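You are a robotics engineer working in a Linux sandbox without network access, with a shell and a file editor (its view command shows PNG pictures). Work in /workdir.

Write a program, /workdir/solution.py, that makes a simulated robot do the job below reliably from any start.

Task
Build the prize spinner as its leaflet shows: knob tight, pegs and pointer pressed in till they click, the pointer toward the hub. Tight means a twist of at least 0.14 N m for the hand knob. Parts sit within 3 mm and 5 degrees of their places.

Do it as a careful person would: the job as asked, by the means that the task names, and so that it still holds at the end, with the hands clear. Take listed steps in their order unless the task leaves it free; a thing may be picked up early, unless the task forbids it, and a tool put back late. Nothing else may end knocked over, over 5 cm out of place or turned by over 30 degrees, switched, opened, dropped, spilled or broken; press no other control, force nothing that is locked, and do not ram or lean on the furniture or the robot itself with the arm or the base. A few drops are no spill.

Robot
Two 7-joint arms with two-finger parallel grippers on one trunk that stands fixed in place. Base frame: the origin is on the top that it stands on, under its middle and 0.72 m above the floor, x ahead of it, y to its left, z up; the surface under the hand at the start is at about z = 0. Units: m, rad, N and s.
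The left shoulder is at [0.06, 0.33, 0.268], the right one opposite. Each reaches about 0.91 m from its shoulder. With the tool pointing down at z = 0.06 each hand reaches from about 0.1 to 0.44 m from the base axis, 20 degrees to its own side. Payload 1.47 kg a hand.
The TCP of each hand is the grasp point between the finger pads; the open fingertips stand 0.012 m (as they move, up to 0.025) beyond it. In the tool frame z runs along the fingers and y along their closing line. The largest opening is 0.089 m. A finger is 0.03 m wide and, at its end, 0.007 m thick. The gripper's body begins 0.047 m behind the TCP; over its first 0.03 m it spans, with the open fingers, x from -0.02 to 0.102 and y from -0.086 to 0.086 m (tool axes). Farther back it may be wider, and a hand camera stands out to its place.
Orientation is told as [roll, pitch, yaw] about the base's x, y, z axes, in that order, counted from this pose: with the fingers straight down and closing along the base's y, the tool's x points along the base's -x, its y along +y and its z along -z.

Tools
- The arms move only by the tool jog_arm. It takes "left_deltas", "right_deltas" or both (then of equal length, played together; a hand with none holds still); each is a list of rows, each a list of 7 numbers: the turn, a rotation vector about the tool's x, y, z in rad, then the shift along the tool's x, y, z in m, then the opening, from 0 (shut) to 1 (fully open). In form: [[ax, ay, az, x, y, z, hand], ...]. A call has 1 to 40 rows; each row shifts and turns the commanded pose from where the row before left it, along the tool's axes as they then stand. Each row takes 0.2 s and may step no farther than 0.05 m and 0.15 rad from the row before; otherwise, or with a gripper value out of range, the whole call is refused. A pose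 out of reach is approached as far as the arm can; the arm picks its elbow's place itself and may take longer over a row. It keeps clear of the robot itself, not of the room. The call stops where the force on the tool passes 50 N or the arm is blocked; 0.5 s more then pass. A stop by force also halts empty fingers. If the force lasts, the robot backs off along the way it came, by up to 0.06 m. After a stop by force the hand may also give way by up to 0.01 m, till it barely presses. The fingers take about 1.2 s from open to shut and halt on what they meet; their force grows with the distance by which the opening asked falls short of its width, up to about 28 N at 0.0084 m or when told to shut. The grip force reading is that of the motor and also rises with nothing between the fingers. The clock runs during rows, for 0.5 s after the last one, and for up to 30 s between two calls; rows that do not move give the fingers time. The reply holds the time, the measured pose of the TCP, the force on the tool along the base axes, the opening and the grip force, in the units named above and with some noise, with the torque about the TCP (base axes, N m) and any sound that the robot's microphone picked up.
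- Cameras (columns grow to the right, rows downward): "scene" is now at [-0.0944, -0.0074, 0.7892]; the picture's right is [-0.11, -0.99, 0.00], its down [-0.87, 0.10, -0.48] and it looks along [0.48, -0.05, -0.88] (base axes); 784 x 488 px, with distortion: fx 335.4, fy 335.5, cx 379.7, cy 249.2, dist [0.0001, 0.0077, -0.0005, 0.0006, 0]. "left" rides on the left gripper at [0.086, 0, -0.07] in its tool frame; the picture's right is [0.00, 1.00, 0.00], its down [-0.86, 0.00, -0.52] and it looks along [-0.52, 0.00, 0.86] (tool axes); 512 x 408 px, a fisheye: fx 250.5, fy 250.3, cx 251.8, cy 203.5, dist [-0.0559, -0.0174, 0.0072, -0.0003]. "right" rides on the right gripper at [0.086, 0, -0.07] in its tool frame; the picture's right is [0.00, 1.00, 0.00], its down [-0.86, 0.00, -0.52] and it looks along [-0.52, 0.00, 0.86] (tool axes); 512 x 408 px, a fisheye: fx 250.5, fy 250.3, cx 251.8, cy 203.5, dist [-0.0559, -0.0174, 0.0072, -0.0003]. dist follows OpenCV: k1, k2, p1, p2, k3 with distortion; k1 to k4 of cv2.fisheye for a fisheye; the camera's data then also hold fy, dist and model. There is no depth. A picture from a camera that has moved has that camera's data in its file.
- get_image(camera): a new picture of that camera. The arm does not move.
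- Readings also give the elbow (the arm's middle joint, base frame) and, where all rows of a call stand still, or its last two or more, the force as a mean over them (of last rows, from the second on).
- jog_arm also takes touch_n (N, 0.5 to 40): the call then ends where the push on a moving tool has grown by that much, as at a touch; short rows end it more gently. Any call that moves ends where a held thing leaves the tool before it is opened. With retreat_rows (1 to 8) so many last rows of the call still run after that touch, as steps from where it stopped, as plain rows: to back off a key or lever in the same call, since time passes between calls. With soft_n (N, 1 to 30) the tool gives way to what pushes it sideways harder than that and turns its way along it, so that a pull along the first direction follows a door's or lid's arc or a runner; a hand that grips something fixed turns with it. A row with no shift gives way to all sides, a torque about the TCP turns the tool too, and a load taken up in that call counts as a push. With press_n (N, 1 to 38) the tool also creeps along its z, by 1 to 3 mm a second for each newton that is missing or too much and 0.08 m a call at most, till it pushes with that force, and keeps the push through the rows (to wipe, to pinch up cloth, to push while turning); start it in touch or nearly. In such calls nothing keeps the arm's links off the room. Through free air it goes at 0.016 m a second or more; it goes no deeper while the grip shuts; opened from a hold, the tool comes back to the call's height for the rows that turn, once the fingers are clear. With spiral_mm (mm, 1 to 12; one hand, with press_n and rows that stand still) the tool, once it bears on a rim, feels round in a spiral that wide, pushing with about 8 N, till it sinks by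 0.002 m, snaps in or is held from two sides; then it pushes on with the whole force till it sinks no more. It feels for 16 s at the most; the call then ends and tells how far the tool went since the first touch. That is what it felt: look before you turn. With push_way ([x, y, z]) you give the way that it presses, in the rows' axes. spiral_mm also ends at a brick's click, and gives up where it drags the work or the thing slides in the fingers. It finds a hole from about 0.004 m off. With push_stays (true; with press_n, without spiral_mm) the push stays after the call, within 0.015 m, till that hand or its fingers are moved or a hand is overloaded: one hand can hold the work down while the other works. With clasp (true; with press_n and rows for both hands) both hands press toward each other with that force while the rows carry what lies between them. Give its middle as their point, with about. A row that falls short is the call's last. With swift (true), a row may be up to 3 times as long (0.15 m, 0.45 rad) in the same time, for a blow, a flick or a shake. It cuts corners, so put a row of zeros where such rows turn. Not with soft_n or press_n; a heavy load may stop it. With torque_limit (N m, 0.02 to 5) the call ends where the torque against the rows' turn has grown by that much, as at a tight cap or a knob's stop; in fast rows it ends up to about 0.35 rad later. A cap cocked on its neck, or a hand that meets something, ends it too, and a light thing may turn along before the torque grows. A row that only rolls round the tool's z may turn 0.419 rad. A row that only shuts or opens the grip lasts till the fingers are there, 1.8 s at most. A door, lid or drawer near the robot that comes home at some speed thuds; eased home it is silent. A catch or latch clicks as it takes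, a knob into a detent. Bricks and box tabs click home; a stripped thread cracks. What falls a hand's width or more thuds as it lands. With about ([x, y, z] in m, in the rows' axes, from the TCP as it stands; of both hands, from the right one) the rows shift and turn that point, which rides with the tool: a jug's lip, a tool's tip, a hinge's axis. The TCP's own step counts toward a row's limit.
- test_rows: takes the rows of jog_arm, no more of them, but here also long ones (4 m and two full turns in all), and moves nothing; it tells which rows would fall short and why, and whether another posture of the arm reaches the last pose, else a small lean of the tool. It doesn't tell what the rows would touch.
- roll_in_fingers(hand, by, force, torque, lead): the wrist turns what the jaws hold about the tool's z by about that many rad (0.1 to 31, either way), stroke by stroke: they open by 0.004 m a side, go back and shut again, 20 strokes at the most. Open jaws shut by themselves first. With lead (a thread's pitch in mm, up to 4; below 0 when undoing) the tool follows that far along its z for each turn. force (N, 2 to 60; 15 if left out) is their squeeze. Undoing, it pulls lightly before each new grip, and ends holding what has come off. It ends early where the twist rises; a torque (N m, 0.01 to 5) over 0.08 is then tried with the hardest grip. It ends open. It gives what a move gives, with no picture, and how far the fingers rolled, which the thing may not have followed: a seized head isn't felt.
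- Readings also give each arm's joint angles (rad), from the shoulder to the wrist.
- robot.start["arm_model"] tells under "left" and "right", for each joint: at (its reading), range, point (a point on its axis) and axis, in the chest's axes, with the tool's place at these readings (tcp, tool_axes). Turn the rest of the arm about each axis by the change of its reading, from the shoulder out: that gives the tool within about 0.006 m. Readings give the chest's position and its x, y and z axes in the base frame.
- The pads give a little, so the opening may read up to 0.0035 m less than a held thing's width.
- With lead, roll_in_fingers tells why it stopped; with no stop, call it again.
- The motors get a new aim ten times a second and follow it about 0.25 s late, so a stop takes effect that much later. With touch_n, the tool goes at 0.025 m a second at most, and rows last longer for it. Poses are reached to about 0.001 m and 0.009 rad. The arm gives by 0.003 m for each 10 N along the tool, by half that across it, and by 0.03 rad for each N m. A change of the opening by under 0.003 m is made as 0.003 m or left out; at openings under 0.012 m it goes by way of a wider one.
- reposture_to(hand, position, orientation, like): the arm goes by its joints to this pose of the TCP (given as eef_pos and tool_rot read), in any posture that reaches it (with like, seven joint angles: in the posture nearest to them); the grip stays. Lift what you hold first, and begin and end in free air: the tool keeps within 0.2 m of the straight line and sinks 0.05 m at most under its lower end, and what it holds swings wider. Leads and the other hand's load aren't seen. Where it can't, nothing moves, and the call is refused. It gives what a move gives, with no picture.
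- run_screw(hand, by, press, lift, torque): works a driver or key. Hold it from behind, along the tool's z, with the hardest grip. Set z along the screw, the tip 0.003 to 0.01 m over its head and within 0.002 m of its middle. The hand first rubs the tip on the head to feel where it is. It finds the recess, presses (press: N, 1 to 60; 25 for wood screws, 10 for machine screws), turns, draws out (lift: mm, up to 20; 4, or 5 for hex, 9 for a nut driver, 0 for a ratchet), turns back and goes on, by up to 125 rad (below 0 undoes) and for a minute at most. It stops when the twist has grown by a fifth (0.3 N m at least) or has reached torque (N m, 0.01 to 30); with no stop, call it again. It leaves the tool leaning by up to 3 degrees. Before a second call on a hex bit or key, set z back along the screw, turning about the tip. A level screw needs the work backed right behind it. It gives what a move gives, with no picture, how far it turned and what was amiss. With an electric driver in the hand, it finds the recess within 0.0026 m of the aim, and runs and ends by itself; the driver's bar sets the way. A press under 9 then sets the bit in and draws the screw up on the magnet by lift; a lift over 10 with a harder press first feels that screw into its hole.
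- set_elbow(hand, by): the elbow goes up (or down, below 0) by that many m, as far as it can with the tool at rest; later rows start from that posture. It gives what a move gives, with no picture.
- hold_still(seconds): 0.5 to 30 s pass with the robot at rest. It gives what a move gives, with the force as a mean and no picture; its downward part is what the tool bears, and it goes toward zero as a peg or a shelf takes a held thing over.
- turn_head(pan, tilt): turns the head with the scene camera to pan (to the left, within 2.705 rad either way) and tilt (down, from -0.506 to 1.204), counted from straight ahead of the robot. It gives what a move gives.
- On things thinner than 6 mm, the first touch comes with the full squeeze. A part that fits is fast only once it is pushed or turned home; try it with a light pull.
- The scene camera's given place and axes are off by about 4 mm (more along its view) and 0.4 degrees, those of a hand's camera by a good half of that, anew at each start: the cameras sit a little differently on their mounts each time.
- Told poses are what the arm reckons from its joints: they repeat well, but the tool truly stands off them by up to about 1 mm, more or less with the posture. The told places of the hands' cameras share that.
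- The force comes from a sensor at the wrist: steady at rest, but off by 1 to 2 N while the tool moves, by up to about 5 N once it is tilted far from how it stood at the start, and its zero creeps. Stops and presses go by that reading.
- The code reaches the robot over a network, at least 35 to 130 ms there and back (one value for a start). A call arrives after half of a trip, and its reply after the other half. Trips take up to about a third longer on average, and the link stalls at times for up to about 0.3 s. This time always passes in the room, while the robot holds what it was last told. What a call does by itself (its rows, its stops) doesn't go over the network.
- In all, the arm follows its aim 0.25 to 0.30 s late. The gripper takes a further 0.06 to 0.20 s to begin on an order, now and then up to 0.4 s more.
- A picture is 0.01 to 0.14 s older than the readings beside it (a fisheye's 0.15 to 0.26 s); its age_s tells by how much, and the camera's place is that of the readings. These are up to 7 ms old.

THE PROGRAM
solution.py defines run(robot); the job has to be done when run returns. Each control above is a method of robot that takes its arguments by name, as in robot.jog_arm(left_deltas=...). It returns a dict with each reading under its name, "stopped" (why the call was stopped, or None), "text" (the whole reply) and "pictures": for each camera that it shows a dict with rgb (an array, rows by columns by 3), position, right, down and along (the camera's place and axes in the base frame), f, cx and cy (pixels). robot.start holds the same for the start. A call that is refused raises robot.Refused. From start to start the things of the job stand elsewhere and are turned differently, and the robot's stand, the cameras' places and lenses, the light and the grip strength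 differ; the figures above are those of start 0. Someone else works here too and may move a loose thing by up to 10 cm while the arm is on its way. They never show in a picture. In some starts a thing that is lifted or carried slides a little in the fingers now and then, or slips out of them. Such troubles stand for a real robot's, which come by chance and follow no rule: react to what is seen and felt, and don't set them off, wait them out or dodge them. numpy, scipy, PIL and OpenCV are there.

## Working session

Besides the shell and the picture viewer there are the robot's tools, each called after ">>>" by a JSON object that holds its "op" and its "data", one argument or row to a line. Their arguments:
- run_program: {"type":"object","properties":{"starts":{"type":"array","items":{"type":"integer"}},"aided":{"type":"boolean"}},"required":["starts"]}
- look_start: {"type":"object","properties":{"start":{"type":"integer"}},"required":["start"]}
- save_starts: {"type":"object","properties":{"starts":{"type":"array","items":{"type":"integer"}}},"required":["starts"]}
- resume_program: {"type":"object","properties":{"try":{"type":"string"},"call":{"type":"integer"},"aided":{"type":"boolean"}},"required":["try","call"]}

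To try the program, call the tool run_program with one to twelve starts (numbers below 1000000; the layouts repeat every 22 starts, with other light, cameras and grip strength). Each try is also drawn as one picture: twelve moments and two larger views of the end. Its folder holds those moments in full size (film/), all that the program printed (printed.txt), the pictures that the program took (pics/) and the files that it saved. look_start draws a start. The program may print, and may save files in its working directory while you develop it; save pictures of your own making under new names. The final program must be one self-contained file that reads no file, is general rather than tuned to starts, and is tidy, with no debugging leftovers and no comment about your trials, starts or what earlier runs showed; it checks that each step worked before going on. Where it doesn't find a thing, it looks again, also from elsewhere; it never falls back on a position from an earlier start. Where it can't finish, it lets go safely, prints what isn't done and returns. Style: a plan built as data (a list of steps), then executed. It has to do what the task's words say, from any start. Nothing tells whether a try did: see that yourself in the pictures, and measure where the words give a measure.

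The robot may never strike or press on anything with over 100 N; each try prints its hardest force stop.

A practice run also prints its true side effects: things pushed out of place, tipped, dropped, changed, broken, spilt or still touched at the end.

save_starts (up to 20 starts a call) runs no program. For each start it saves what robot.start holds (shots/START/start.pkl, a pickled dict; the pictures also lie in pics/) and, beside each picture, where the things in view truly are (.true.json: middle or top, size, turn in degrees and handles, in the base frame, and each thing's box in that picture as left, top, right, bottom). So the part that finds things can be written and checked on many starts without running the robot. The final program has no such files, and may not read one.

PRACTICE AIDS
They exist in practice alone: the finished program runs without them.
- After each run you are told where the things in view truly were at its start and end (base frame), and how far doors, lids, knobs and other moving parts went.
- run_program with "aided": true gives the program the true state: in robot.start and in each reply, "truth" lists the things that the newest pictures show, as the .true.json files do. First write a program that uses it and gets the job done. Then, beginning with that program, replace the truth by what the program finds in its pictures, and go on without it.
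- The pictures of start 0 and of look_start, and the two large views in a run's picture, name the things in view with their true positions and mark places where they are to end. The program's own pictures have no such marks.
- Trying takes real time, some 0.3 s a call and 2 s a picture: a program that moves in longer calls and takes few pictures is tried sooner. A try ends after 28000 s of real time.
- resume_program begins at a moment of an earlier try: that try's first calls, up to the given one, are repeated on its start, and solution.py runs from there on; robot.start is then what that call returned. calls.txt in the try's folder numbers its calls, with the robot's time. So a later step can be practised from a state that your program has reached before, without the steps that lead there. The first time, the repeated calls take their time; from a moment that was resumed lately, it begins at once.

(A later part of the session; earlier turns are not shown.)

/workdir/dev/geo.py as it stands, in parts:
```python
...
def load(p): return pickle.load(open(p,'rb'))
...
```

View /workdir/v/c3.png

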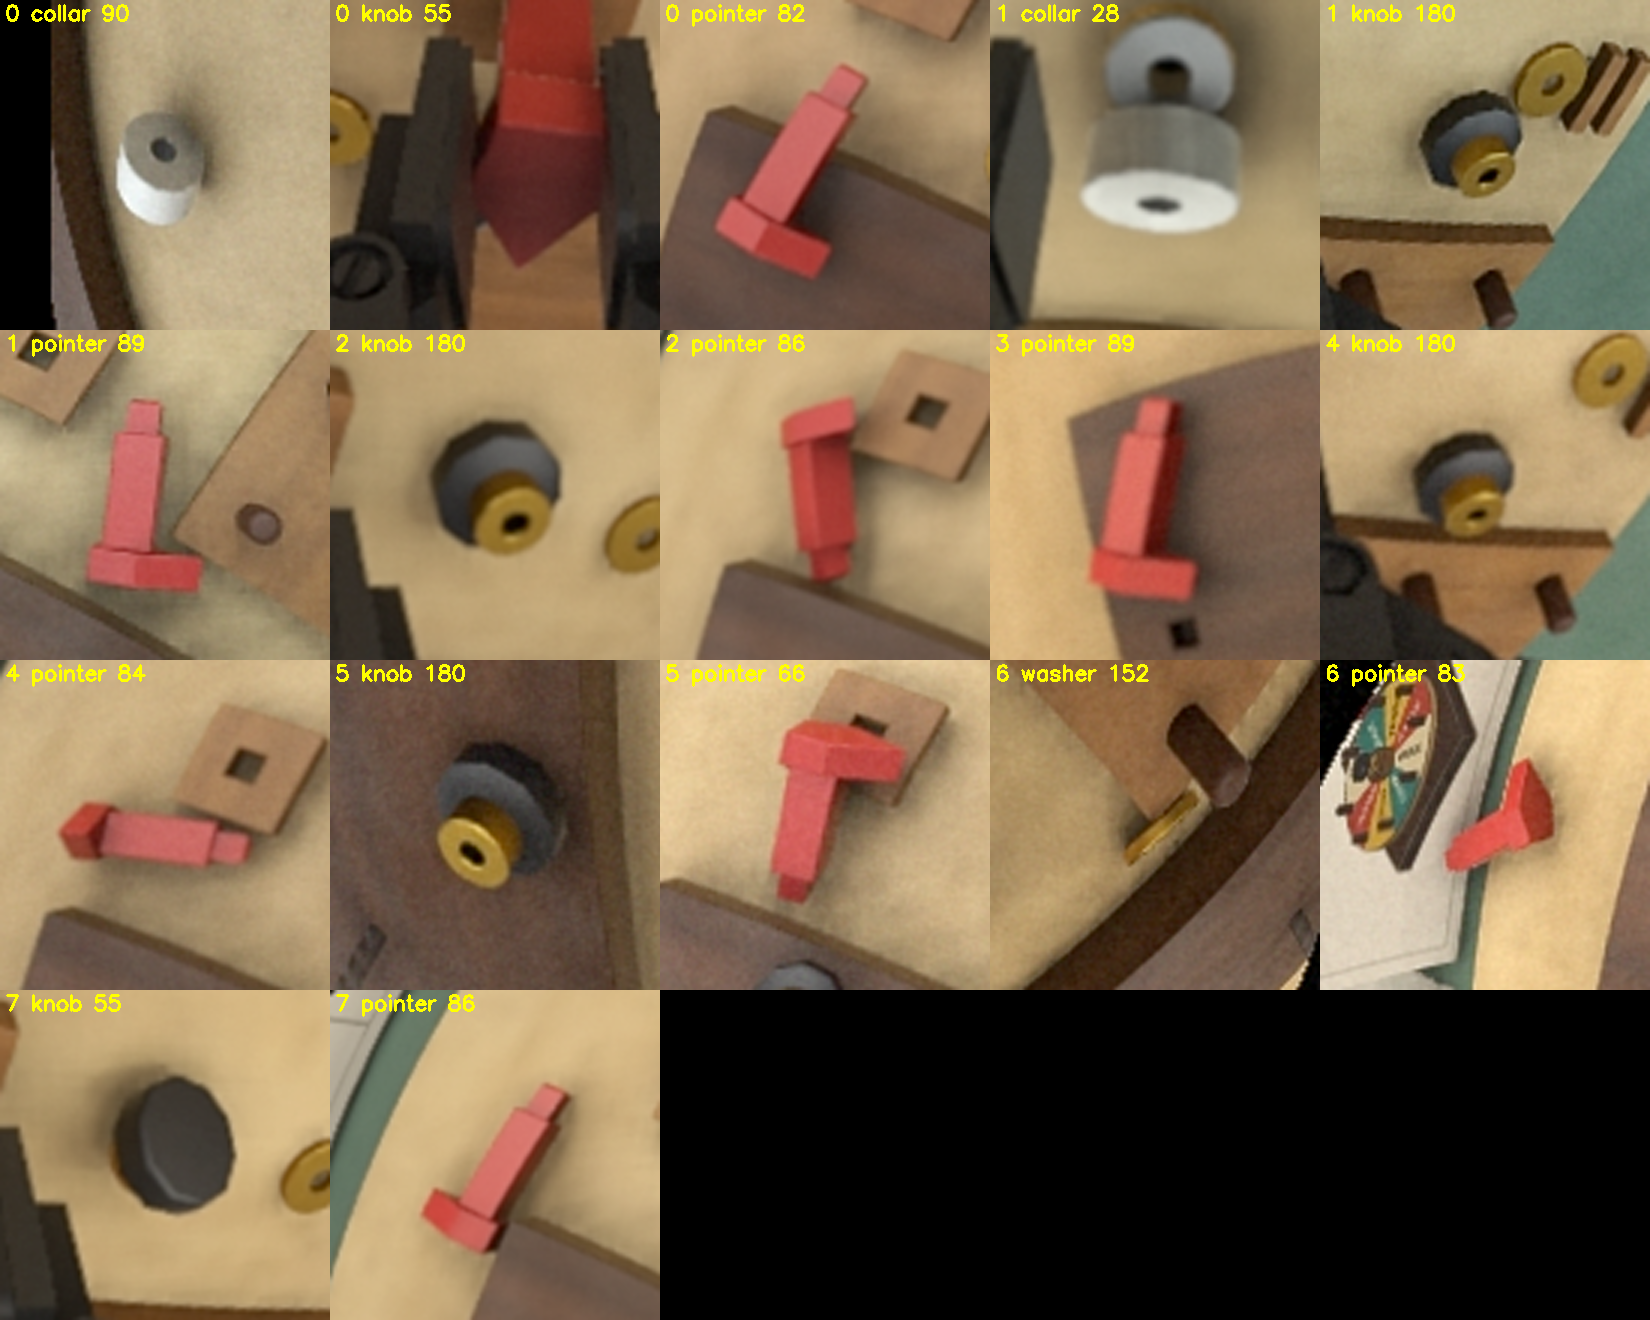

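```bash
cd /workdir && grep -B9 "cannot reach" runs/051_start2/printed.txt | cut -c1-220; cat dev/x7.py; python3 - <<'E'
import pickle,glob
for f in sorted(glob.glob('/workdir/runs/051_start2/look*'))[8:16]:
    p,r,t=pickle.load(open(f,'rb')); print(f[-16:],r['left_eef_pos'],r['left_joint angles'])
E
```

```text
    found bearing [(249.4, 238.1, 12.0, 0.91)]
   grasp: 36 free 1
   T look 16 [279.0, 243.0, 199.0] []
    found bearing [(249.4, 237.8, 12.0, 0.94)]
   T look 17 [270.0, 264.0, 180.0] []
    found bearing [(249.6, 237.9, 12.0, 0.87)]
   grasp: 36 free 2
   ~ 53 jog_arm ['left hand out of reach, approached as far as the arm can: row 4 (row 4: joint 2, 4 at its end (1 is at the shoulder); short by 0.012 m and 0.0 rad)']
   resync left [-0.232   1.0586 11.5126] [ 0.0011  0.0034 -0.0021]
bearing the left hand cannot reach [0.247 0.241 0.067]
exec(open('/workdir/dev/shop.py').read())
import io,contextlib
def shopfor(run,n):
    if glob.glob(f'runs/{run}/state40.txt'): return mkshop(run,40)
    step=max(k for k in range(27) if glob.glob(f'runs/{run}/state{k:02d}.txt') and eval(open(f'runs/{run}/state{k:02d}.txt').read())['call']<{49:222,39:190}.get(n,9999)) 
    return mkshop(run,step)
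cases=[('040_start0',n) for n in range(28,38)]+[('039_start6',49),('039_start6',91),('039_start6',92),('039_start6',94),('039_start6',99),('038_start0',92),('038_start0',93),('039_start5',39),('039_start7',39)]
if sys.argv[1:]: cases=[(sys.argv[1],int(n)) for n in sys.argv[2:]]
def one(c):
    run,n=c; shop=shopfor(run,n); v=slook(shop,run,n); t=time.time()
    buf=io.StringIO()
    with contextlib.redirect_stdout(buf): f=shop.loose(v,TOPPLED,v.camera.at,.22)
    sup=[x[3:] for x in eval(buf.getvalue().split('toppled peg')[1])] if f else []
    out=[]; T=[t for t in v.truth if 'peg' in t['name']]; seen=set()
    for p,s in zip(f,sup):
        c=p.place(np.array([-.004,0,.0058])); d=[np.linalg.norm(np.cross(unit(np.array(t['centre'])-v.camera.at),c-v.camera.at)) for t in T]; k=int(np.argmin(d))
        if d[k]<.008 and T[k]['tilt']>20:
            seen.add(k); out.append('ok%s(%d:%.0f dz%.0f y%.0f/%d)'%(s,T[k]['centre'][0]*1000,d[k]/MM,(c-T[k]['centre'])[2]/MM,np.degrees(wrap(p.yaw-np.radians(T[k]['yaw']+90+180*(T[k]['yaw']==-161)))),abs(T[k]['tilt']-90)))
        else: out.append(('STAND' if d[k]<.01 else 'FALSE')+'%s%s'%(s,np.round(c/MM).astype(int)))
    miss=[np.round(np.array(t['centre'])*1000).astype(int).tolist() for k,t in enumerate(T) if t['tilt']>20 and k not in seen and v.shows(np.array([t['centre']])+UP*.006,shop.built())[0]]
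    return f'{run} {n} %.1fs '%(time.time()-t)+' '.join(out).replace(", ","/")+f'  MISS {miss}'
from multiprocessing import Pool
with Pool(2) as p: print('\n'.join(p.map(one,cases)))
look008_left.pkl [0.2531, 0.3149, 0.0701] [0.218, -0.586, -0.29, 3.028, -0.084, 0.864, -2.581]
look009_left.pkl [0.2526, 0.3151, 0.0422] [0.241, -0.457, -0.318, 3.058, -0.075, 0.703, -2.599]
look010_left.pkl [0.3463, 0.2911, 0.1991] [0.314, -0.627, -0.166, 2.674, -0.106, 1.086, -2.499]
look011_left.pkl [0.2688, 0.2639, 0.1795] [0.239, -0.929, 0.052, 2.89, 0.059, 1.182, -1.843]
look012_left.pkl [0.2527, 0.2381, 0.0672] [0.534, -0.466, -0.202, 2.971, 0.012, 0.808, -2.641]
look013_left.pkl [0.2785, 0.243, 0.2] [0.513, -0.707, -0.18, 2.695, -0.033, 1.292, -2.597]
look014_left.pkl [0.2696, 0.2641, 0.1797] [0.253, -0.929, 0.038, 2.89, 0.045, 1.176, -1.836]
look015_left.pkl [0.25, 0.2419, 0.0665] [0.328, -0.654, -0.065, 3.122, 0.246, 0.709, -1.854]
```

```bash
cd /workdir; wc -l src/*.py; cat dev/build.sh; cat src/a_geometry.py src/b_seeing.py
```

```text
  209 src/a_geometry.py
  168 src/b_seeing.py
  237 src/c_kit.py
  240 src/d_hands.py
  731 src/e_work.py
   67 src/f_plan.py
 1652 total
# build.sh [final | - | statefile] [stop step] [extra file]
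cd /workdir
if [ "$1" = final ]; then cat src/[a-f]*.py | grep -v '#dbg$' > solution.py; else cat src/[a-f]*.py dev/dbg.py > solution.py
if [ -f "$1" ]; then echo "RESUME = $(cat $1)" >> solution.py; python3 -c "print('call',eval(open('$1').read())['call'])"; fi
if [ -n "$2" ]; then echo "STOP = $2" >> solution.py; fi
if [ -n "$3" ]; then cat $3 >> solution.py; fi
fi
python3 -c "import solution"; wc -l solution.py
"""Builds the prize spinner with two arms, guided by the hand cameras.

The steps are listed in PLAN at the end of the file.  Units: m, rad, N, s.
"""
import math
import time
from dataclasses import dataclass, field
from functools import cached_property

import cv2
import numpy as np
from scipy.ndimage import gaussian_filter1d
from scipy.spatial.transform import Rotation

MM = 0.001
X, Y, UP = np.eye(3)
TOOL_DOWN = np.diag([-1.0, 1.0, -1.0])


class Trouble(Exception):
    """A step cannot be carried on."""


# ------------------------------------------------------------------ geometry

def turn(vector):
    return Rotation.from_rotvec(vector).as_matrix()


def turn_vector(matrix):
    return Rotation.from_matrix(matrix).as_rotvec()


def unit(vector):
    return vector / (np.linalg.norm(vector, axis=-1, keepdims=True) + 1e-12)


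def level(vector):
    return vector * [1, 1, 0]


def heading(angle):
    return np.array([math.cos(angle), math.sin(angle), 0.0])


def bearing(vector):
    return math.atan2(vector[1], vector[0])


def wrap(angle, period=2 * math.pi):
    return (angle + period / 2) % period - period / 2


def sunflower(number):
    """The numbered point of a pattern that fills the ground around its middle evenly."""
    return 0.25 * MM * math.sqrt(number) * heading(2.4 * number)


def swing(a, b):
    """The shortest turn from direction a to direction b."""
    axis = np.cross(a, b)
    return turn(unit(axis) * math.atan2(np.linalg.norm(axis), np.dot(a, b)))


def downward(yaw, lean=0.0):
    """Tool axes with the fingers down; lean tips them about their closing line."""
    return turn(UP * yaw) @ turn(Y * lean) @ TOOL_DOWN


@dataclass
class Pose:
    at: np.ndarray
    axes: np.ndarray = field(default_factory=lambda: np.eye(3))

    def __matmul__(self, other):
        return Pose(self.place(other.at), self.axes @ other.axes)

    def place(self, points):
        return points @ self.axes.T + self.at

    def inverse(self):
        return Pose(-self.at @ self.axes, self.axes.T)

    def shifted(self, by):
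        return Pose(self.at + by, self.axes)

    def spun(self, angle):
        """Turned about the plumb line through its origin."""
        return Pose(self.at, turn(UP * angle) @ self.axes)

    def nudged(self, change):
        """Shifted by change[:3] and turned by change[3:] along its own axes."""
        return self @ Pose(change[:3], turn(change[3:]))

    @property
    def yaw(self):
        return bearing((swing(self.axes[:, 2], UP) @ self.axes)[:, 0])

    @property
    def tilt(self):
        return math.acos(np.clip(self.axes[2, 2], -1, 1))


def tool_yaw(tool):
    return Pose(tool.at, tool.axes @ TOOL_DOWN).yaw


# -------------------------------------------------------------------- shapes

def circle(radius, count=24, middle=(0, 0)):
    """A polygon whose sides touch the circle."""
    angles = np.arange(count) * 2 * math.pi / count
    return np.c_[np.cos(angles), np.sin(angles)] * radius / math.cos(math.pi / count) + middle


def rectangle(x0, x1, y0, y1):
    return np.array([[x0, y0], [x1, y0], [x1, y1], [x0, y1]], float)


def trace(corners, z, spacing=3.0, closed=True):
    """Points and tangents (rows of six) along a level polygon given in mm."""
    corners = np.c_[corners, np.full(len(corners), z)]
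    ends = np.roll(corners, -1, 0) if closed else corners[1:]
    rows = []
    for a, b in zip(corners, ends):
        count = max(1, round(np.linalg.norm(b - a) / spacing))
        rows += [np.r_[(a + (b - a) * (i + 0.5) / count) * MM, unit(b - a)] for i in range(count)]
    return np.array(rows)


class Prism:
    """An upright convex solid; its corners (anticlockwise) and heights are in mm."""

    def __init__(self, corners, low, high, spacing=3.0, domed=False):
        self.top, self.bottom = trace(corners, high, spacing), trace(corners, low, spacing)
        self.domed = domed
        self.corners = np.c_[corners, np.zeros(len(corners))] * MM
        self.sides = unit(np.cross(np.roll(self.corners, -1, 0) - self.corners, UP))
        self.normals = np.r_[self.sides, [UP, -UP]]
        self.limits = np.r_[(self.sides * self.corners).sum(1), high * MM, -low * MM]
        count = max(1, round((high - low) / spacing))
        self.heights = (low + (high - low) * (np.arange(count) + 0.5) / count) * MM

    def edges(self, eye):
        """Its rims, and the upright edges that bound it as seen from eye."""
        facing = ((eye - self.corners) * self.sides).sum(1) > 0
        uprights = [np.r_[corner + UP * z, UP]
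                    for corner in self.corners[facing != np.roll(facing, 1)] for z in self.heights]
        top = self.top
        if self.domed:
            top = top[((eye - top[:, :3]) * np.cross(top[:, 3:], UP)).sum(1) < 0]
        return np.r_[top, self.bottom, np.reshape(uprights, (-1, 6))]

    def hides(self, points, eye, margin):
        outside = points @ self.normals.T - self.limits - margin
        rate = (eye - points) @ self.normals.T + 1e-12
        crossing = -outside / rate
        enters = np.where(rate < 0, crossing, 0).max(1)
        leaves = np.where(rate > 0, crossing, 1).min(1)
        return np.maximum(enters, 0) < np.minimum(leaves, 1)


class Shape:
    """Solids, and marks (rims of holes, printed lines) on their upper faces."""

    def __init__(self, solids, marks=(), plain=()):
        self.solids = list(solids) + list(plain)
        self.outlined = solids
        self.marks = np.concatenate([np.zeros((0, 6)), *marks])

    def hides(self, points, eye, margin):
        hidden = np.zeros(len(points), bool)
        for solid in self.solids:
            hidden |= solid.hides(points, eye, margin)
        return hidden

    def edges(self, eye):
        """Points and tangents of the edges that show from eye, in its own axes."""
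        edges = np.concatenate([self.marks] + [solid.edges(eye) for solid in self.outlined])
        return edges[~self.hides(edges[:, :3], eye, -0.15 * MM)]


@dataclass
class Laid:
    """A shape in another attitude."""
    shape: Shape
    pose: Pose

    def hides(self, points, eye, margin):
        back = self.pose.inverse()
        return self.shape.hides(back.place(points), back.place(eye), margin)

    def edges(self, eye):
        edges = self.shape.edges(self.pose.inverse().place(eye))
        return np.c_[self.pose.place(edges[:, :3]), edges[:, 3:] @ self.pose.axes.T]


def finger_shape(width):
    half = width / MM / 2
    sections = ((half + 0.8, half + 9, -20, 25), (half + 0.8, half + 14, -20, 8), (half + 1, half + 38, -60, -17))
    return Shape([Prism(rectangle(-15, 15, *sorted((side * inner, side * outer))), low, high, 5)
                  for side in (-1, 1) for inner, outer, low, high in sections])


def hand_points(width):
    """Points all over the hand's underside, in the tool's axes."""
    body = [[x, y, -47] for x in range(-20, 103, 10) for y in range(-85, 86, 10) if x <= 20 or abs(y) <= 35]
    return np.concatenate([solid.top[:, :3] for solid in finger_shape(width).solids] + [np.array(body) * MM])


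# -------------------------------------------------------------------- seeing

def told_pose(picture):
    u, _, vt = np.linalg.svd(np.array([picture["right"], picture["down"], picture["along"]]).T)
    return Pose(np.array(picture["position"], float), u @ vt)


class View:
    """One picture of a hand's fisheye camera."""

    LAST_ROW = 335
    WIDEST_ANGLE = 0.98

    def __init__(self, picture, tool, mount):
        self.image = picture["rgb"].astype(np.float32)
        self.focal = np.array([picture["f"], picture["fy"]])
        self.centre = np.array([picture["cx"], picture["cy"]])
        self.distortion = np.r_[picture["dist"][:4][::-1], 1]
        self.told = told_pose(picture)
        self.camera = self.told.nudged(mount)
        self.tool = tool
        self.blinds = []        # shapes and poses of what is in the way

    @cached_property
    def board_colour(self):
        """The colour of the tan board, which is picked out against the hand's white body."""
        white = np.median(self.image[-28:-8, 200:310].reshape(-1, 3), axis=0) + 1
        pixels = self.image[:self.LAST_ROW:4, ::4].reshape(-1, 3) + 1
        red, green, blue = np.log(pixels / white).T
        tan = pixels[(abs(red - green - 0.13) < 0.13) & (abs(blue - green + 0.33) < 0.17) & (green > -0.7)]
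        if len(tan) < 50:
            return white * [1.42, 1.25, 0.93]
        return np.median(tan[tan[:, 1] >= np.percentile(tan[:, 1], 40)], axis=0)

    def project(self, points, camera=None):
        camera = camera or self.camera
        local = (points - camera.at) @ camera.axes
        across = np.hypot(local[..., 0], local[..., 1]) + 1e-12
        angle = np.arctan2(across, local[..., 2])
        spread = angle * np.polyval(self.distortion, np.minimum(angle, 1.3) ** 2) / across
        return local[..., :2] * spread[..., None] * self.focal + self.centre

    def frames(self, points):
        pixels = self.project(points)
        ahead = unit(points - self.camera.at) @ self.camera.axes[:, 2]
        return ((ahead > math.cos(self.WIDEST_ANGLE)) & (pixels > 5).all(-1)
                & (pixels < [self.image.shape[1] - 6, self.LAST_ROW]).all(-1))

    def shows(self, points, blinds=()):
        shown = self.frames(points)
        for shape, pose in [*self.blinds, *blinds]:
            back = pose.inverse()
            shown &= ~shape.hides(back.place(points), back.place(self.camera.at), 0.8 * MM)
        return shown

    def sample(self, pixels):
        pixels = pixels.astype(np.float32)
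        return cv2.remap(self.image, pixels[..., 0], pixels[..., 1], cv2.INTER_CUBIC)

    def match(self, shape, pose, reach, blinds=()):
        """Pairs the shape's visible edges with picture edges up to reach pixels away."""
        edges = shape.edges(pose.inverse().place(self.camera.at))
        edges = edges[self.shows(pose.place(edges[:, :3]), blinds)]
        if not len(edges):
            return Matches(self, np.zeros((0, 3)), *np.zeros((2, 0, 2)), np.zeros(0))
        pixels = self.project(pose.place(edges[:, :3]))
        along = unit(self.project(pose.place(edges[:, :3] + 0.1 * MM * edges[:, 3:])) - pixels)
        across = along[:, ::-1] * [1, -1]
        steps = np.arange(-reach - 2, reach + 2.01, 0.25)
        line = pixels[:, None] + steps[:, None] * across[:, None]
        profile = sum(self.sample(line + side * along[:, None]) for side in (-0.8, 0, 0.8)) / 3
        slope = 4 * np.linalg.norm(gaussian_filter1d(profile, 2.5, axis=1, order=1), axis=2)
        before, peak, after = slope[:, :-2], slope[:, 1:-1], slope[:, 2:]
        steps = steps[1:-1]
        is_peak = (peak >= before) & (peak > after) & (abs(steps) <= reach)
        merit = is_peak * peak * np.exp(-0.5 * (steps / (0.7 * reach)) ** 2)
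        best = np.arange(len(edges)), merit.argmax(1)
        bend = np.minimum(before[best] - 2 * peak[best] + after[best], -1e-6)
        offset = steps[best[1]] + 0.25 * np.clip(0.5 * (before[best] - after[best]) / bend, -1, 1)
        contrast = is_peak[best] * peak[best] / (4 + 0.06 * profile.mean((1, 2)))
        return Matches(self, edges[:, :3], pixels + offset[:, None] * across, across, np.clip(contrast, 0, 1) ** 2)


@dataclass
class Matches:
    view: View
    points: np.ndarray
    pixels: np.ndarray
    across: np.ndarray
    weights: np.ndarray

    def misses(self, pose, camera=None):
        return ((self.view.project(pose.place(self.points), camera) - self.pixels) * self.across).sum(1)


@dataclass
class Sighting:
    pose: Pose
    support: float      # share of the visible edges that the picture confirms
    count: int          # number of visible edge points


def clearest(sightings):
    return max(sightings, key=lambda sighting: sighting.support)


def solve(misses, weights, change, spread, scale):
    """Improves change by robust least squares; its parts are expected to lie within spread."""
    spread = np.asarray(spread, float)
    free = np.flatnonzero(spread)
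    change = change.copy()
    for _ in range(3):
        now = misses(change)
        slopes = np.array([misses(change + 1e-6 * np.eye(len(spread))[i]) - now for i in free]).T / 1e-6
        trust = weights / (scale ** 2 + now ** 2)
        normal = slopes.T @ (slopes * trust[:, None]) + np.diag(spread[free] ** -2)
        change[free] -= np.linalg.solve(normal, slopes.T @ (trust * now) + change[free] / spread[free] ** 2)
    return change


def fit(views, shape, guess, spread, reach=5, blinds=()):
    """Moves the shape from guess until its edges lie on those in the views."""
    def misses(change):
        return np.concatenate([matches.misses(guess.nudged(change)) for matches in found])

    change = np.zeros(6)
    for limit in [r for r in (12, 8, 5, 3, 2) if r <= reach] + [1.5, 1.5]:
        found = [view.match(shape, guess.nudged(change), limit, blinds) for view in views]
        weights = np.concatenate([matches.weights for matches in found])
        if len(weights) < 6:
            return Sighting(guess, 0.0, len(weights))
        change = solve(misses, weights, change, spread, limit / 4)
    support = np.mean((abs(misses(change)) < 0.9) * np.sqrt(weights))
    return Sighting(guess.nudged(change), float(support), len(weights))


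def crossing(views, points):
    """Where the lines from the views' cameras through the points come closest together."""
    rays = [unit(point - view.camera.at) for view, point in zip(views, points)]
    across = [1.002 * np.eye(3) - np.outer(ray, ray) for ray in rays]
    return np.linalg.solve(sum(across), sum(matrix @ point for matrix, point in zip(across, points)))


def finger_middle(view, width):
    """Where along the tool's y the middle between the fingertips shows, or None if they are unclear."""
    places = []
    for side in (-1, 1):
        edge = np.array([[0.015, side * (width / 2 + 0.0073), z, *UP] for z in np.linspace(0.017, 0.023, 8)])
        sighting = fit([view], Shape([], [edge]), view.tool, [0, 2 * MM, 0, 0, 0, 0], 3)
        if sighting.support < 0.8:
            return None
        places.append((view.tool.inverse() @ sighting.pose).at[1])
    return np.mean(places) if abs(places[0] - places[1]) < 2.5 * MM else None


def calibrate(views, shape, guess):
    """Finds how the camera really sits on its mount, from views of one thing that lies still."""
    def misses(change):
        return np.concatenate([m.misses(guess.nudged(change[:6]), m.view.told.nudged(change[6:])) for m in found])

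    found = [view.match(shape, fit([view], shape, guess, FREE, 8).pose, 1.5) for view in views]
    weights = np.concatenate([matches.weights for matches in found])
    change = np.zeros(12)
    for scale in (3, 1, 0.5, 0.4):
        change = solve(misses, weights, change, FREE + [1 * MM] * 3 + [0.002] * 3, scale)
    return change[6:], guess.nudged(change[:6]), float(np.median(abs(misses(change))))
```

```bash
cd /workdir; cat src/c_kit.py src/d_hands.py
```

```text
# ------------------------------------------------------------------- the kit

# Heights that things stand at.  RACK is the bottom of the rack's holes.
TABLE, BOARD, RACK, RAILS, RACK_TOP, DECK = 0.0, 0.012, 0.014, 0.020, 0.022, 0.036
FLOORS = (BOARD, RACK_TOP, TABLE)

SLIDE = [5 * MM, 5 * MM, 0, 0, 0, 0]
SLIDE_AND_TURN = [5 * MM, 5 * MM, 0, 0, 0, 0.1]
ON_BOARD = [5 * MM, 5 * MM, 1 * MM, 0.003, 0.003, 0.1]
FREE = [10 * MM] * 3 + [0.05] * 3


@dataclass(eq=False)
class Part:
    """A piece of the kit.  Its origin lies on its axis, at its lower end."""
    name: str
    shape: Shape
    face: Prism             # the solid whose top face is searched for
    swatches: tuple         # (points, colour range) pairs that tell it from other things
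    rests: tuple            # heights at which it may stand, the usual one first
    clarity: float          # the least support for a sighting
    height: float
    width: float = 0.0      # between the pads
    grip_height: float = 0.0    # of the fingertips over its lower end
    bored: bool = False
    turns: tuple = (0.0,)   # the turns that are searched
    cell: float = 1 * MM        # the step of the search

    @property
    def eye(self):
        """The middle of the face that is searched for."""
        return UP * self.face.top[0, 2]

    @property
    def small(self):
        return self.cell <= MM

    @property
    def round(self):
        return len(self.turns) == 1 and self.small


def swatch(corners, z, brightness, red, blue):
    """A colour relative to the board: ranges of brightness, log red/green and log blue/green."""
    return trace(corners, z, 100)[:, :3], np.array([brightness, red, blue])


def ring(name, radius, height, grip_height, rests, *colour):
    body = Prism(circle(radius), 0, height)
    shape = Shape([body], [trace(circle(4.1, 12), height)])
    face = swatch(circle(0.7 * radius, 12), height, *colour)
    return Part(name, shape, body, (face,), rests, 0.65, height * MM, 2 * radius * MM, grip_height * MM, bored=True)


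SECTOR = math.pi / 4
HOLES = np.array([0.080 * heading((k + 0.5) * SECTOR) + 0.009 * UP for k in range(8)])
SOCKET = np.array([0.113, 0.0, 0.0])
LYING = Pose(np.array([-19, 0, 5.8]) * MM, turn(Y * math.pi / 2))     # a peg on its side, with its head along x


def make_wheel():
    disc, hub = Prism(circle(95, 72), 0, 9, 8), Prism(circle(17.8), 9, 26.6)
    marks = [trace(circle(4.25, 12), 26.6)]
    for hole in HOLES[:, :2] / MM:
        marks.append(trace(circle(3.5, 10, hole), 9))
        marks += [trace(np.outer(span, unit(hole)), 9, 4, False) for span in ((42, 74), (86, 92))]
    teal, red = ((0.4, 1.2), (-1.5, -0.45), (0.1, 0.7)), ((0.35, 1.2), (0.35, 1.3), (-0.1, 0.6))
    spots = np.array([heading(a)[:2] * r for a in (-0.25, 0.25, math.pi - 0.25, math.pi + 0.25) for r in (62, 88)])
    swatches = tuple((np.c_[points, np.full(len(points), 9)] * MM, np.array(colour))
                     for points, colour in ((spots, teal), (spots[:, ::-1], red)))
    return Part("wheel", Shape([hub], marks, [disc]), disc, swatches, (BOARD,), 0.65, 0.0266, 0.035, 0.012, cell=2.5 * MM)


def make_plinth():
    slab = Prism(rectangle(-90, 140, -90, 90), -22, 0, 8)
    shape = Shape([slab, Prism(circle(3.85, 12), 0, 54.8)], [trace(rectangle(107.7, 118.3, -5.3, 5.3), 0, 1.5)])
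    wood = swatch(circle(70, 12, (25, 0)), 0, (0.25, 0.8), (-0.15, 0.3), (0.05, 0.45))
    return Part("plinth", shape, slab, (wood,), (DECK,), 0.62, 0.062, turns=np.radians(np.arange(-88, 90, 2)), cell=2.5 * MM)


def make_pointer():
    corners = np.array([[-24.6, 0], [-4.2, -10.9], [11.8, -7.9], [11.8, 7.9], [-4.2, 10.9]])
    head = Prism(corners, 52.5, 64, 2)
    shape = Shape([head, Prism(rectangle(-7.8, 7.8, -7.8, 7.8), 12.5, 52.5), Prism(rectangle(-5, 5, -5, 5), 0, 12.5, 2)])
    red = swatch(0.5 * corners, 64, (0.25, 1.1), (0.45, 1.8), (0, 0.6))
    return Part("pointer", shape, head, (red,), (RACK, *FLOORS), 0.6, 0.064, 0.022, 0.0465, turns=np.radians(np.arange(-180, 180, 10)))


def make_peg():
    body = Prism(circle(5.8), 8, 27.4, 1.5, domed=True)
    wood = swatch(circle(2.5, 6), 28.5, (0.12, 0.95), (-0.2, 0.5), (-0.3, 0.45))
    return Part("peg", Shape([body, Prism(circle(3.1, 16), 0, 8, 1.5)]), body, (wood,), (RACK, *FLOORS), 0.88, 0.0274, 0.0116, 0.013, cell=0.7 * MM)


def make_toppled_peg():
    shape = Laid(Shape([Prism(circle(5.8, 16), 8, 29.8, 1.5), Prism(circle(3.1, 12), 0, 8, 1.5)]), LYING)
    outline = Prism(rectangle(-11, 11, -5.8, 5.8), 0, 5.8, 1.5)
    wood = swatch(rectangle(-6, 6, -2, 2), 8, (0.08, 0.55), (-0.1, 0.5), (-0.1, 0.45))
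    return Part("toppled peg", shape, outline, (wood,), FLOORS, 0.55, 0.0116, 0.0116, turns=np.radians(np.arange(0, 180, 12)))


def make_knob():
    body = Prism(circle(15.2), 10.6, 20.5)
    grey = [swatch(circle(r, 12), 20.5, (0.1, 0.75), (-0.35, 0.05), (0.15, 0.55)) for r in (2, 10)]
    return Part("knob", Shape([body], plain=[Prism(circle(8.5), 0, 10.6)]), body, tuple(grey), FLOORS, 0.6, 0.0205, 0.031, 0.009)


PLINTH, WHEEL, POINTER, PEG, KNOB = make_plinth(), make_wheel(), make_pointer(), make_peg(), make_knob()
COLLAR = ring("collar", 14.9, 14, 5, FLOORS, (1.0, 2.4), (-0.35, 0), (0.15, 0.55))
BEARING = ring("bearing", 11.6, 9, 2, FLOORS, (0.55, 2.2), (-0.35, 0), (0.15, 0.55))
WASHER = ring("washer", 12.7, 4, 0, (RAILS, BOARD, TABLE), (0.25, 1.7), (-0.35, 0.35), (-1.5, 0.1))
TOPPLED = make_toppled_peg()
RACK_SHAPE = Shape([Prism(circle(40), -20, 6.5)])


# ------------------------------------------------------------------- finding

def colours(view, points):
    """Brightness, log red/green and log blue/green at the points, relative to the board."""
    rgb = (view.sample(view.project(points)[None])[0].clip(0) + 2) / view.board_colour
    return np.c_[rgb.mean(1), np.log(rgb[:, [0, 2]] / rgb[:, [1]])]


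def has_colours(view, part, pose, blinds=()):
    for points, limits in part.swatches:
        points = pose.place(points)
        points = points[view.shows(points, blinds)]
        if len(points) < 2:
            return False
        seen = colours(view, points)
        if np.mean(((seen >= limits[:, 0]) & (seen <= limits[:, 1])).all(1)) < 0.7:
            return False
    if part.bored:
        bore = colours(view, pose.place(trace(circle(1.5, 4), part.face.top[0, 2] / MM)[:, :3]))
        return bore[:, 0].min() < 0.55 * np.percentile(seen[:, 0], 20) or np.median(bore[:, 2]) > seen[:, 2].max() + 0.3
    return True


def outline_places(view, part, rest, middle, reach, count):
    """Poses within reach of middle at which the picture's edges best follow the part's top face."""
    outline = part.face.top
    margin = math.ceil(np.linalg.norm(outline[:, :2], axis=1).max() / part.cell) + 1
    half = math.ceil(reach / part.cell) + margin
    offsets = np.arange(-half, half + 1) * part.cell
    grid = np.dstack([*np.meshgrid(middle[0] + offsets, middle[1] + offsets), np.full([len(offsets)] * 2, rest)])
    lifted = grid + UP * outline[0, 2]
    plan = cv2.GaussianBlur(view.sample(view.project(lifted)), (0, 0), 0.8)
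    slope = cv2.Sobel(plan, cv2.CV_32F, 1, 0, scale=1 / 8) + 1j * cv2.Sobel(plan, cv2.CV_32F, 0, 1, scale=1 / 8)
    floor = (2 + 0.02 * plan.mean(2)) ** 2
    grain = view.frames(lifted) * (slope ** 2).sum(2) / ((abs(slope) ** 2).sum(2) + floor)
    grain = np.dstack([grain.real, grain.imag]).astype(np.float32)
    scores = []
    for angle in part.turns:
        points, along = outline[:, :3] @ turn(UP * angle).T, outline[:, 3:] @ turn(UP * angle).T
        across = -(along[:, 0] + 1j * along[:, 1]) ** 2
        stencil = np.zeros((2 * margin + 1, 2 * margin + 1, 2), np.float32)
        columns, rows = (np.round(points[:, :2] / part.cell).astype(int) + margin).T
        np.add.at(stencil, (rows, columns), np.c_[across.real, across.imag] / len(points))
        scores.append(cv2.matchTemplate(grain, stencil, cv2.TM_CCORR))
    best, which = np.max(scores, axis=0), np.argmax(scores, axis=0)
    rows, columns = np.nonzero((best == cv2.dilate(best, np.ones((7, 7)))) & (best > 0.15))
    return [Pose(grid[rows[i] + margin, columns[i] + margin], turn(UP * part.turns[which[rows[i], columns[i]]]))
            for i in np.argsort(-best[rows, columns])[:count]]


def stand(pose):
    """The rack that hides the foot of a part standing in it."""
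    return [(RACK_SHAPE, pose)] if abs(pose.at[2] - RACK) < MM else []


def settle_wheel(view, guess, spread, blinds=()):
    """Fits the wheel in the turn, nearest to that of guess, at which its colours come right."""
    best = clearest(fit([view], WHEEL.shape, guess.nudged(np.r_[0, 0, 0, UP * angle]), spread, 5, blinds)
                    for angle in np.radians([0, -15, 15, -7, 7, 22]))
    for sectors in (0, 1, -1, 2):
        pose = best.pose.nudged(np.r_[0, 0, 0, UP * sectors * SECTOR])
        if has_colours(view, WHEEL, pose, blinds):
            return Sighting(pose, best.support, best.count)
    return Sighting(guess, 0.0, 0)


def stands_out(view, pose):
    """The share of a toppled peg's surroundings that differ more from its body than its spigot does."""
    outline = np.array([[-21, 5], [-13, 5], [-13, 8], [13, 8]])
    around = trace(np.r_[outline, outline[::-1] * [1, -1]], 5.8, 2)[:, :3]
    eye = pose.inverse().place(view.camera.at)
    around = around[~TOPPLED.shape.hides(around + 0.03 * unit(around - eye), eye, 1 * MM)]
    spigot = trace(rectangle(-17.5, -14.5, -1, 1), 5.8)[:, :3]
    body = np.median(colours(view, pose.place(TOPPLED.swatches[0][0])), axis=0)

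    def difference(points):
        seen = colours(view, pose.place(points))
        return abs(np.log(seen[:, 0] / body[0])) + 2 * abs(seen[:, 1:] - body[1:]).sum(1)

    return np.mean(difference(around) > max(0.45, np.median(difference(spigot)) + 0.1))


def settle_toppled(view, guess, blinds):
    """Fits a toppled peg either way round."""
    sightings = [fit([view], TOPPLED.shape, guess.spun(angle) @ Pose(X * along * MM), SLIDE_AND_TURN, 3, blinds)
                 for angle in (0, math.pi) for along in (-3, 0, 4)]
    for sighting in sightings:
        sighting.support *= stands_out(view, sighting.pose) ** 2
    return clearest(sightings)


def find(view, part, middle, reach, blinds, rests, possible=bool):
    """The poses of all such parts that stand within reach of middle, the clearest first."""
    clarity = part.clarity - (0.05 if part is TOPPLED else 0.15) * (reach < 0.03)
    spread = SLIDE if part.round else SLIDE_AND_TURN if part.small else ON_BOARD

    def merit(sighting):
        return sighting.support + 0.12 * (abs(sighting.pose.at[2] - part.rests[0]) < MM)

    def direction(sighting):
        return unit(sighting.pose.place(part.eye) - view.camera.at)

    found = []
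    for rest in rests:
        for pose in filter(possible, outline_places(view, part, rest, middle, reach, 80 if part.small else 4)):
            if part is WHEEL:
                found.append(settle_wheel(view, pose, spread, blinds))
            elif not has_colours(view, part, pose, blinds):
                continue
            elif part is TOPPLED:
                found.append(settle_toppled(view, pose, blinds))
            else:
                found += [fit([view], part.shape, pose, spread, pixels, [*blinds, *stand(pose)]) for pixels in (3, 5)]
    distinct = []
    for sighting in sorted(found, key=merit, reverse=True):
        if (sighting.support > clarity and sighting.count >= 15 and has_colours(view, part, sighting.pose, blinds)
                and all(np.linalg.norm(direction(sighting) - direction(other)) > 0.05 for other in distinct)):
            distinct.append(sighting)
    if distinct: print("    found", part.name, [(*np.round(s.pose.at / MM, 1).tolist(), round(float(s.support), 2)) for s in distinct])  #dbg
    return [sighting.pose for sighting in distinct]


# --------------------------------------------------------------------- hands

FULL_WIDTH = 0.0888
FINGER_WIDTH = 0.03
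FINGERTIP = 0.0247      # how far the fingertips stand beyond the TCP
CLEAR_HEIGHT = 0.135    # all that stands on the board is lower than this
SIDEWAYS_GIVE = 0.3     # a loaded arm yields outward by this share of what it yields upward


@dataclass
class Load:
    part: Part
    hold: Pose          # the part in the tool's axes
    home: Pose          # where the part stood


class Hand:
    """One arm.  It keeps track of the pose that was commanded, as rows build on that."""

    def __init__(self, robot, side):
        self.robot, self.side = robot, side
        self.sign = 1 if side == "left" else -1
        self.shoulder = np.array([0.06, 0.33 * self.sign, 0.268])
        self.mount = np.zeros(6)
        self.camera_places = []     # the tool in the camera's axes, as told with each picture
        self.middles = []           # where the camera saw the middle between the fingers
        self.load = None
        self.lost_at = None         # where its load slipped out
        self.clicked = False
        self.read(robot.start)
        self.tare()
        self.opening = self.width
        self.aim = self.tool

    def read(self, reply):
        side = self.side
        rotation = Rotation.from_euler("xyz", reply[side + "_tool_rot"]).as_matrix()
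        self.tool = Pose(np.array(reply[side + "_eef_pos"]), rotation @ TOOL_DOWN)
        self.force = np.array(reply[side + "_ft_force"])
        self.torque = np.array(reply[side + "_wrist_torque"])
        self.width = reply[side + "_width"]
        self.squeeze = reply[side + "_grip_force"]
        self.joints = reply[side + "_joint angles"]
        self.stopped = reply["stopped"]
        self.clicked |= any(line.startswith("heard:") and ("snap" in line or "click" in line)
                            for line in reply["text"].splitlines())

    def tare(self):
        """From now on pressure and clicked tell what is new."""
        self.idle, self.clicked = self.force[2], False

    @property
    def pressure(self):
        """How hard the hand pushes down."""
        return self.force[2] - self.idle

    @property
    def carried(self):
        """Where the held part is."""
        return self.tool @ self.load.hold

    def holding_at(self, pose):
        """The tool's pose that puts the held part at pose."""
        return pose @ self.load.hold.inverse()

    def shown_load(self, view):
        """The held part, if any, as something in the view's way."""
        return [(self.load.part.shape, view.tool @ self.load.hold)] if self.load else []

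    def outward(self, point):
        return bearing(point - self.shoulder)

    def twist(self, pose, near=math.pi):
        """How far the wrist is wound at this pose; it reaches from about 0.3 to 5.9."""
        return near + wrap(tool_yaw(pose) - self.outward(pose.at) - near)

    def path(self, goal, step):
        """Poses on a straight line to goal, turning the way that the wrist can go."""
        start = self.aim
        twist_from = self.twist(start, math.pi + self.sign * self.joints[6])
        small = np.linalg.norm(turn_vector(start.axes.T @ goal.axes)) < 0.2
        twist_to = self.twist(goal, twist_from if small else math.pi)
        lean_from, lean_to = (turn_vector(swing(-UP, pose.axes[:, 2])) for pose in (start, goal))
        count = max(1, math.ceil(np.linalg.norm(goal.at - start.at) / step))
        while True:
            poses = []
            for share in np.linspace(0, 1, count + 1):
                at = start.at + share * (goal.at - start.at)
                yaw = self.outward(at) + twist_from + share * (twist_to - twist_from)
                poses.append(Pose(at, turn(lean_from + share * (lean_to - lean_from)) @ downward(yaw)))
            if all(np.linalg.norm(turn_vector(a.axes.T @ b.axes)) < 0.145 for a, b in zip(poses, poses[1:])):
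                return poses[1:]
            count += 1

    def jog(self, poses, **options):
        """Runs through the poses, one a row."""
        rows, before = [], self.aim
        for pose in poses:
            step = before.inverse() @ pose
            rows.append([*map(float, np.r_[turn_vector(step.axes), step.at]), min(1.0, self.opening / FULL_WIDTH)])
            before = pose
        for first in range(0, len(rows), 40):
            self.read(self.robot.jog_arm(**{self.side + "_deltas": rows[first:first + 40]}, **options))
            if self.stopped:
                break
        self.aim = self.tool if self.stopped or "press_n" in options else poses[-1]
        if self.load and self.opening == 0 and self.width < self.load.part.width / 2:
            part, self.load, self.lost_at = self.load.part, None, self.tool.at
            raise Trouble(f"the {part.name} slipped out of the fingers")

    def move(self, goal, step=0.04):
        """Goes to goal through free air and makes sure that it got there."""
        for _ in range(3):
            self.jog(self.path(goal, step))
            if self.stopped:
                raise Trouble(f"the {self.side} arm was stopped: {self.stopped}")
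            error = self.tool.at - goal.at
            error_turn = turn_vector(self.tool.axes @ goal.axes.T)
            if np.linalg.norm(error) < 1.8 * MM and np.linalg.norm(error_turn) < 0.015:
                self.aim = Pose(goal.at + 0.25 * error, turn(0.25 * error_turn) @ goal.axes)
                return
            print("   resync", self.side, error / MM, error_turn)  #dbg
            self.aim = self.tool
            if np.linalg.norm(error) > 5 * MM:
                self.ease()
                break
        raise Trouble(f"the {self.side} hand cannot reach {np.round(goal.at, 3)}")

    def feel_to(self, goal, newtons):
        """Goes slowly toward goal; tells whether it got there without meeting that force."""
        self.jog(self.path(goal, 0.004), touch_n=newtons)
        return not self.stopped

    def rise(self):
        """Goes straight up until the fingers and their load clear everything."""
        lowest = min(self.aim.at[2] - FINGERTIP, self.carried.at[2] if self.load else math.inf)
        if lowest < CLEAR_HEIGHT - 0.005:
            self.move(self.aim.shifted(UP * (CLEAR_HEIGHT - lowest)), 0.025)

    def travel(self, goal, opening=None):
        """Goes up, across and down to goal."""
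        turning = np.linalg.norm(turn_vector(self.aim.axes.T @ goal.axes)) > 0.3
        if turning or np.linalg.norm(level(goal.at - self.aim.at)) > 0.012:
            self.rise()
            self.opening = self.opening if opening is None else opening
            hang = max(FINGERTIP, self.tool.at[2] - self.carried.at[2] if self.load else 0)
            if goal.at[2] < CLEAR_HEIGHT + hang - 0.005:
                self.move(Pose(level(goal.at) + UP * (CLEAR_HEIGHT + hang), goal.axes))
        self.opening = self.opening if opening is None else opening
        self.move(goal, 0.03)

    def tap_in(self, mouth, depth):
        """Finds the close fit that the held part enters at mouth by light taps around it; tells whether it is in."""
        self.move(self.holding_at(mouth.shifted(UP * 2 * MM)), 0.01)
        self.tare()
        middle = self.aim.shifted(0.5 * level(mouth.at - self.carried.at))
        sink, taps, lift = 3 * MM, 0, []
        while taps < 36:
            spot = middle.shifted(sunflower(taps) - UP * sink)
            self.jog([spot.shifted(UP * height * MM) for height in lift] + [spot])
            print("     tap", taps, np.round((self.carried.at - mouth.at) / MM, 1), round(self.pressure, 1))  #dbg
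            if self.pressure > 1.5:
                sink, taps, lift = sink - MM * (self.pressure > 5), taps + 1, [4, 4, 2]
            elif mouth.at[2] - self.carried.at[2] < depth:
                sink, lift = sink + 1.2 * MM, []
            else:
                return True
        self.ease(5 * MM)
        return False

    def push(self, anchor, line, step):
        """Presses down step by step, keeping the tool's point anchor on the plumb line through line.

        Yields that point's height after each step.
        """
        stiff = 0.0
        while True:
            before = self.tool.place(anchor)
            astray = level(line - before)
            astray[abs(astray) < 0.5 * MM] = 0
            give = SIDEWAYS_GIVE * stiff * step * heading(self.outward(line))
            self.jog([self.aim.shifted(0.6 * astray - give - UP * step)])
            if self.stopped:
                raise Trouble(f"the {self.side} arm was stopped: {self.stopped}")
            height = self.tool.place(anchor)[2]
            stiff = np.clip(1 - (before[2] - height) / step, 0, 1) * (self.pressure > 1.5)
            print("     push z %.2f F %.1f side %s f %s" % (height / MM, self.pressure, np.round((self.tool.place(anchor) - line)[:2] / MM, 2), self.force[:2]))  #dbg
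            yield height

    def wring(self):
        """Twists the held part to and fro about its upright axis, which eases a tight fit."""
        axis = Pose(self.carried.at)
        arm = axis.inverse() @ self.aim
        self.jog([axis.spun(angle) @ arm for angle in (0.08, 0.14, 0.04, -0.08, -0.14, -0.04, 0)])
        print("     push z %.2f F %.1f side [0 0] f [0 0]" % (self.carried.at[2] / MM, self.pressure))  #dbg

    def tug(self, height):
        """Lifts the held part by up to height, but stops if it is held fast; tells whether it is."""
        self.ease()
        start = self.aim
        for share in np.linspace(0, 1, round(height / (1.4 * MM)) + 1)[1:]:
            self.jog([start.shifted(UP * height * share)])
            print("     tug %.1f %.1f" % ((self.tool.at[2] - start.at[2]) / MM, self.pressure))  #dbg
            if self.pressure < -2:
                self.jog(self.path(start, 3 * MM))
                return True
        return False

    def ease(self, up=0.0):
        """Takes the load off the arm by asking for the pose that it has."""
        self.jog([self.tool.shifted(UP * up * share) for share in ((0.2, 0.5, 1) if up else (0,))])

    def grip(self, opening):
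        self.opening = opening
        self.jog([self.aim])

    def release(self, margin=0.012):
        part, self.load = self.load.part, None
        self.grip(max(part.width, self.width) + margin)

    def roll(self, **options):
        self.read(self.robot.roll_in_fingers(hand=self.side, **options))
        self.aim, self.opening = self.tool, self.width

    def look(self):
        """A picture at rest.  The camera's pose is told more finely than the tool's, so the view goes by that."""
        time.sleep(0.45)
        picture = self.robot.get_image(camera=self.side)["pictures"][self.side]
        camera = told_pose(picture)
        self.camera_places.append(camera.inverse() @ self.tool)
        tool = Pose(np.mean([place.at for place in self.camera_places], axis=0),
                    Rotation.from_matrix([place.axes for place in self.camera_places]).mean().as_matrix())
        view = View(picture, camera @ tool, self.mount)
        middle = finger_middle(view, self.width) if self.load else None
        if middle is not None:
            self.middles.append(middle)
        view.blinds.append((finger_shape(self.width), view.tool))
        return view
```

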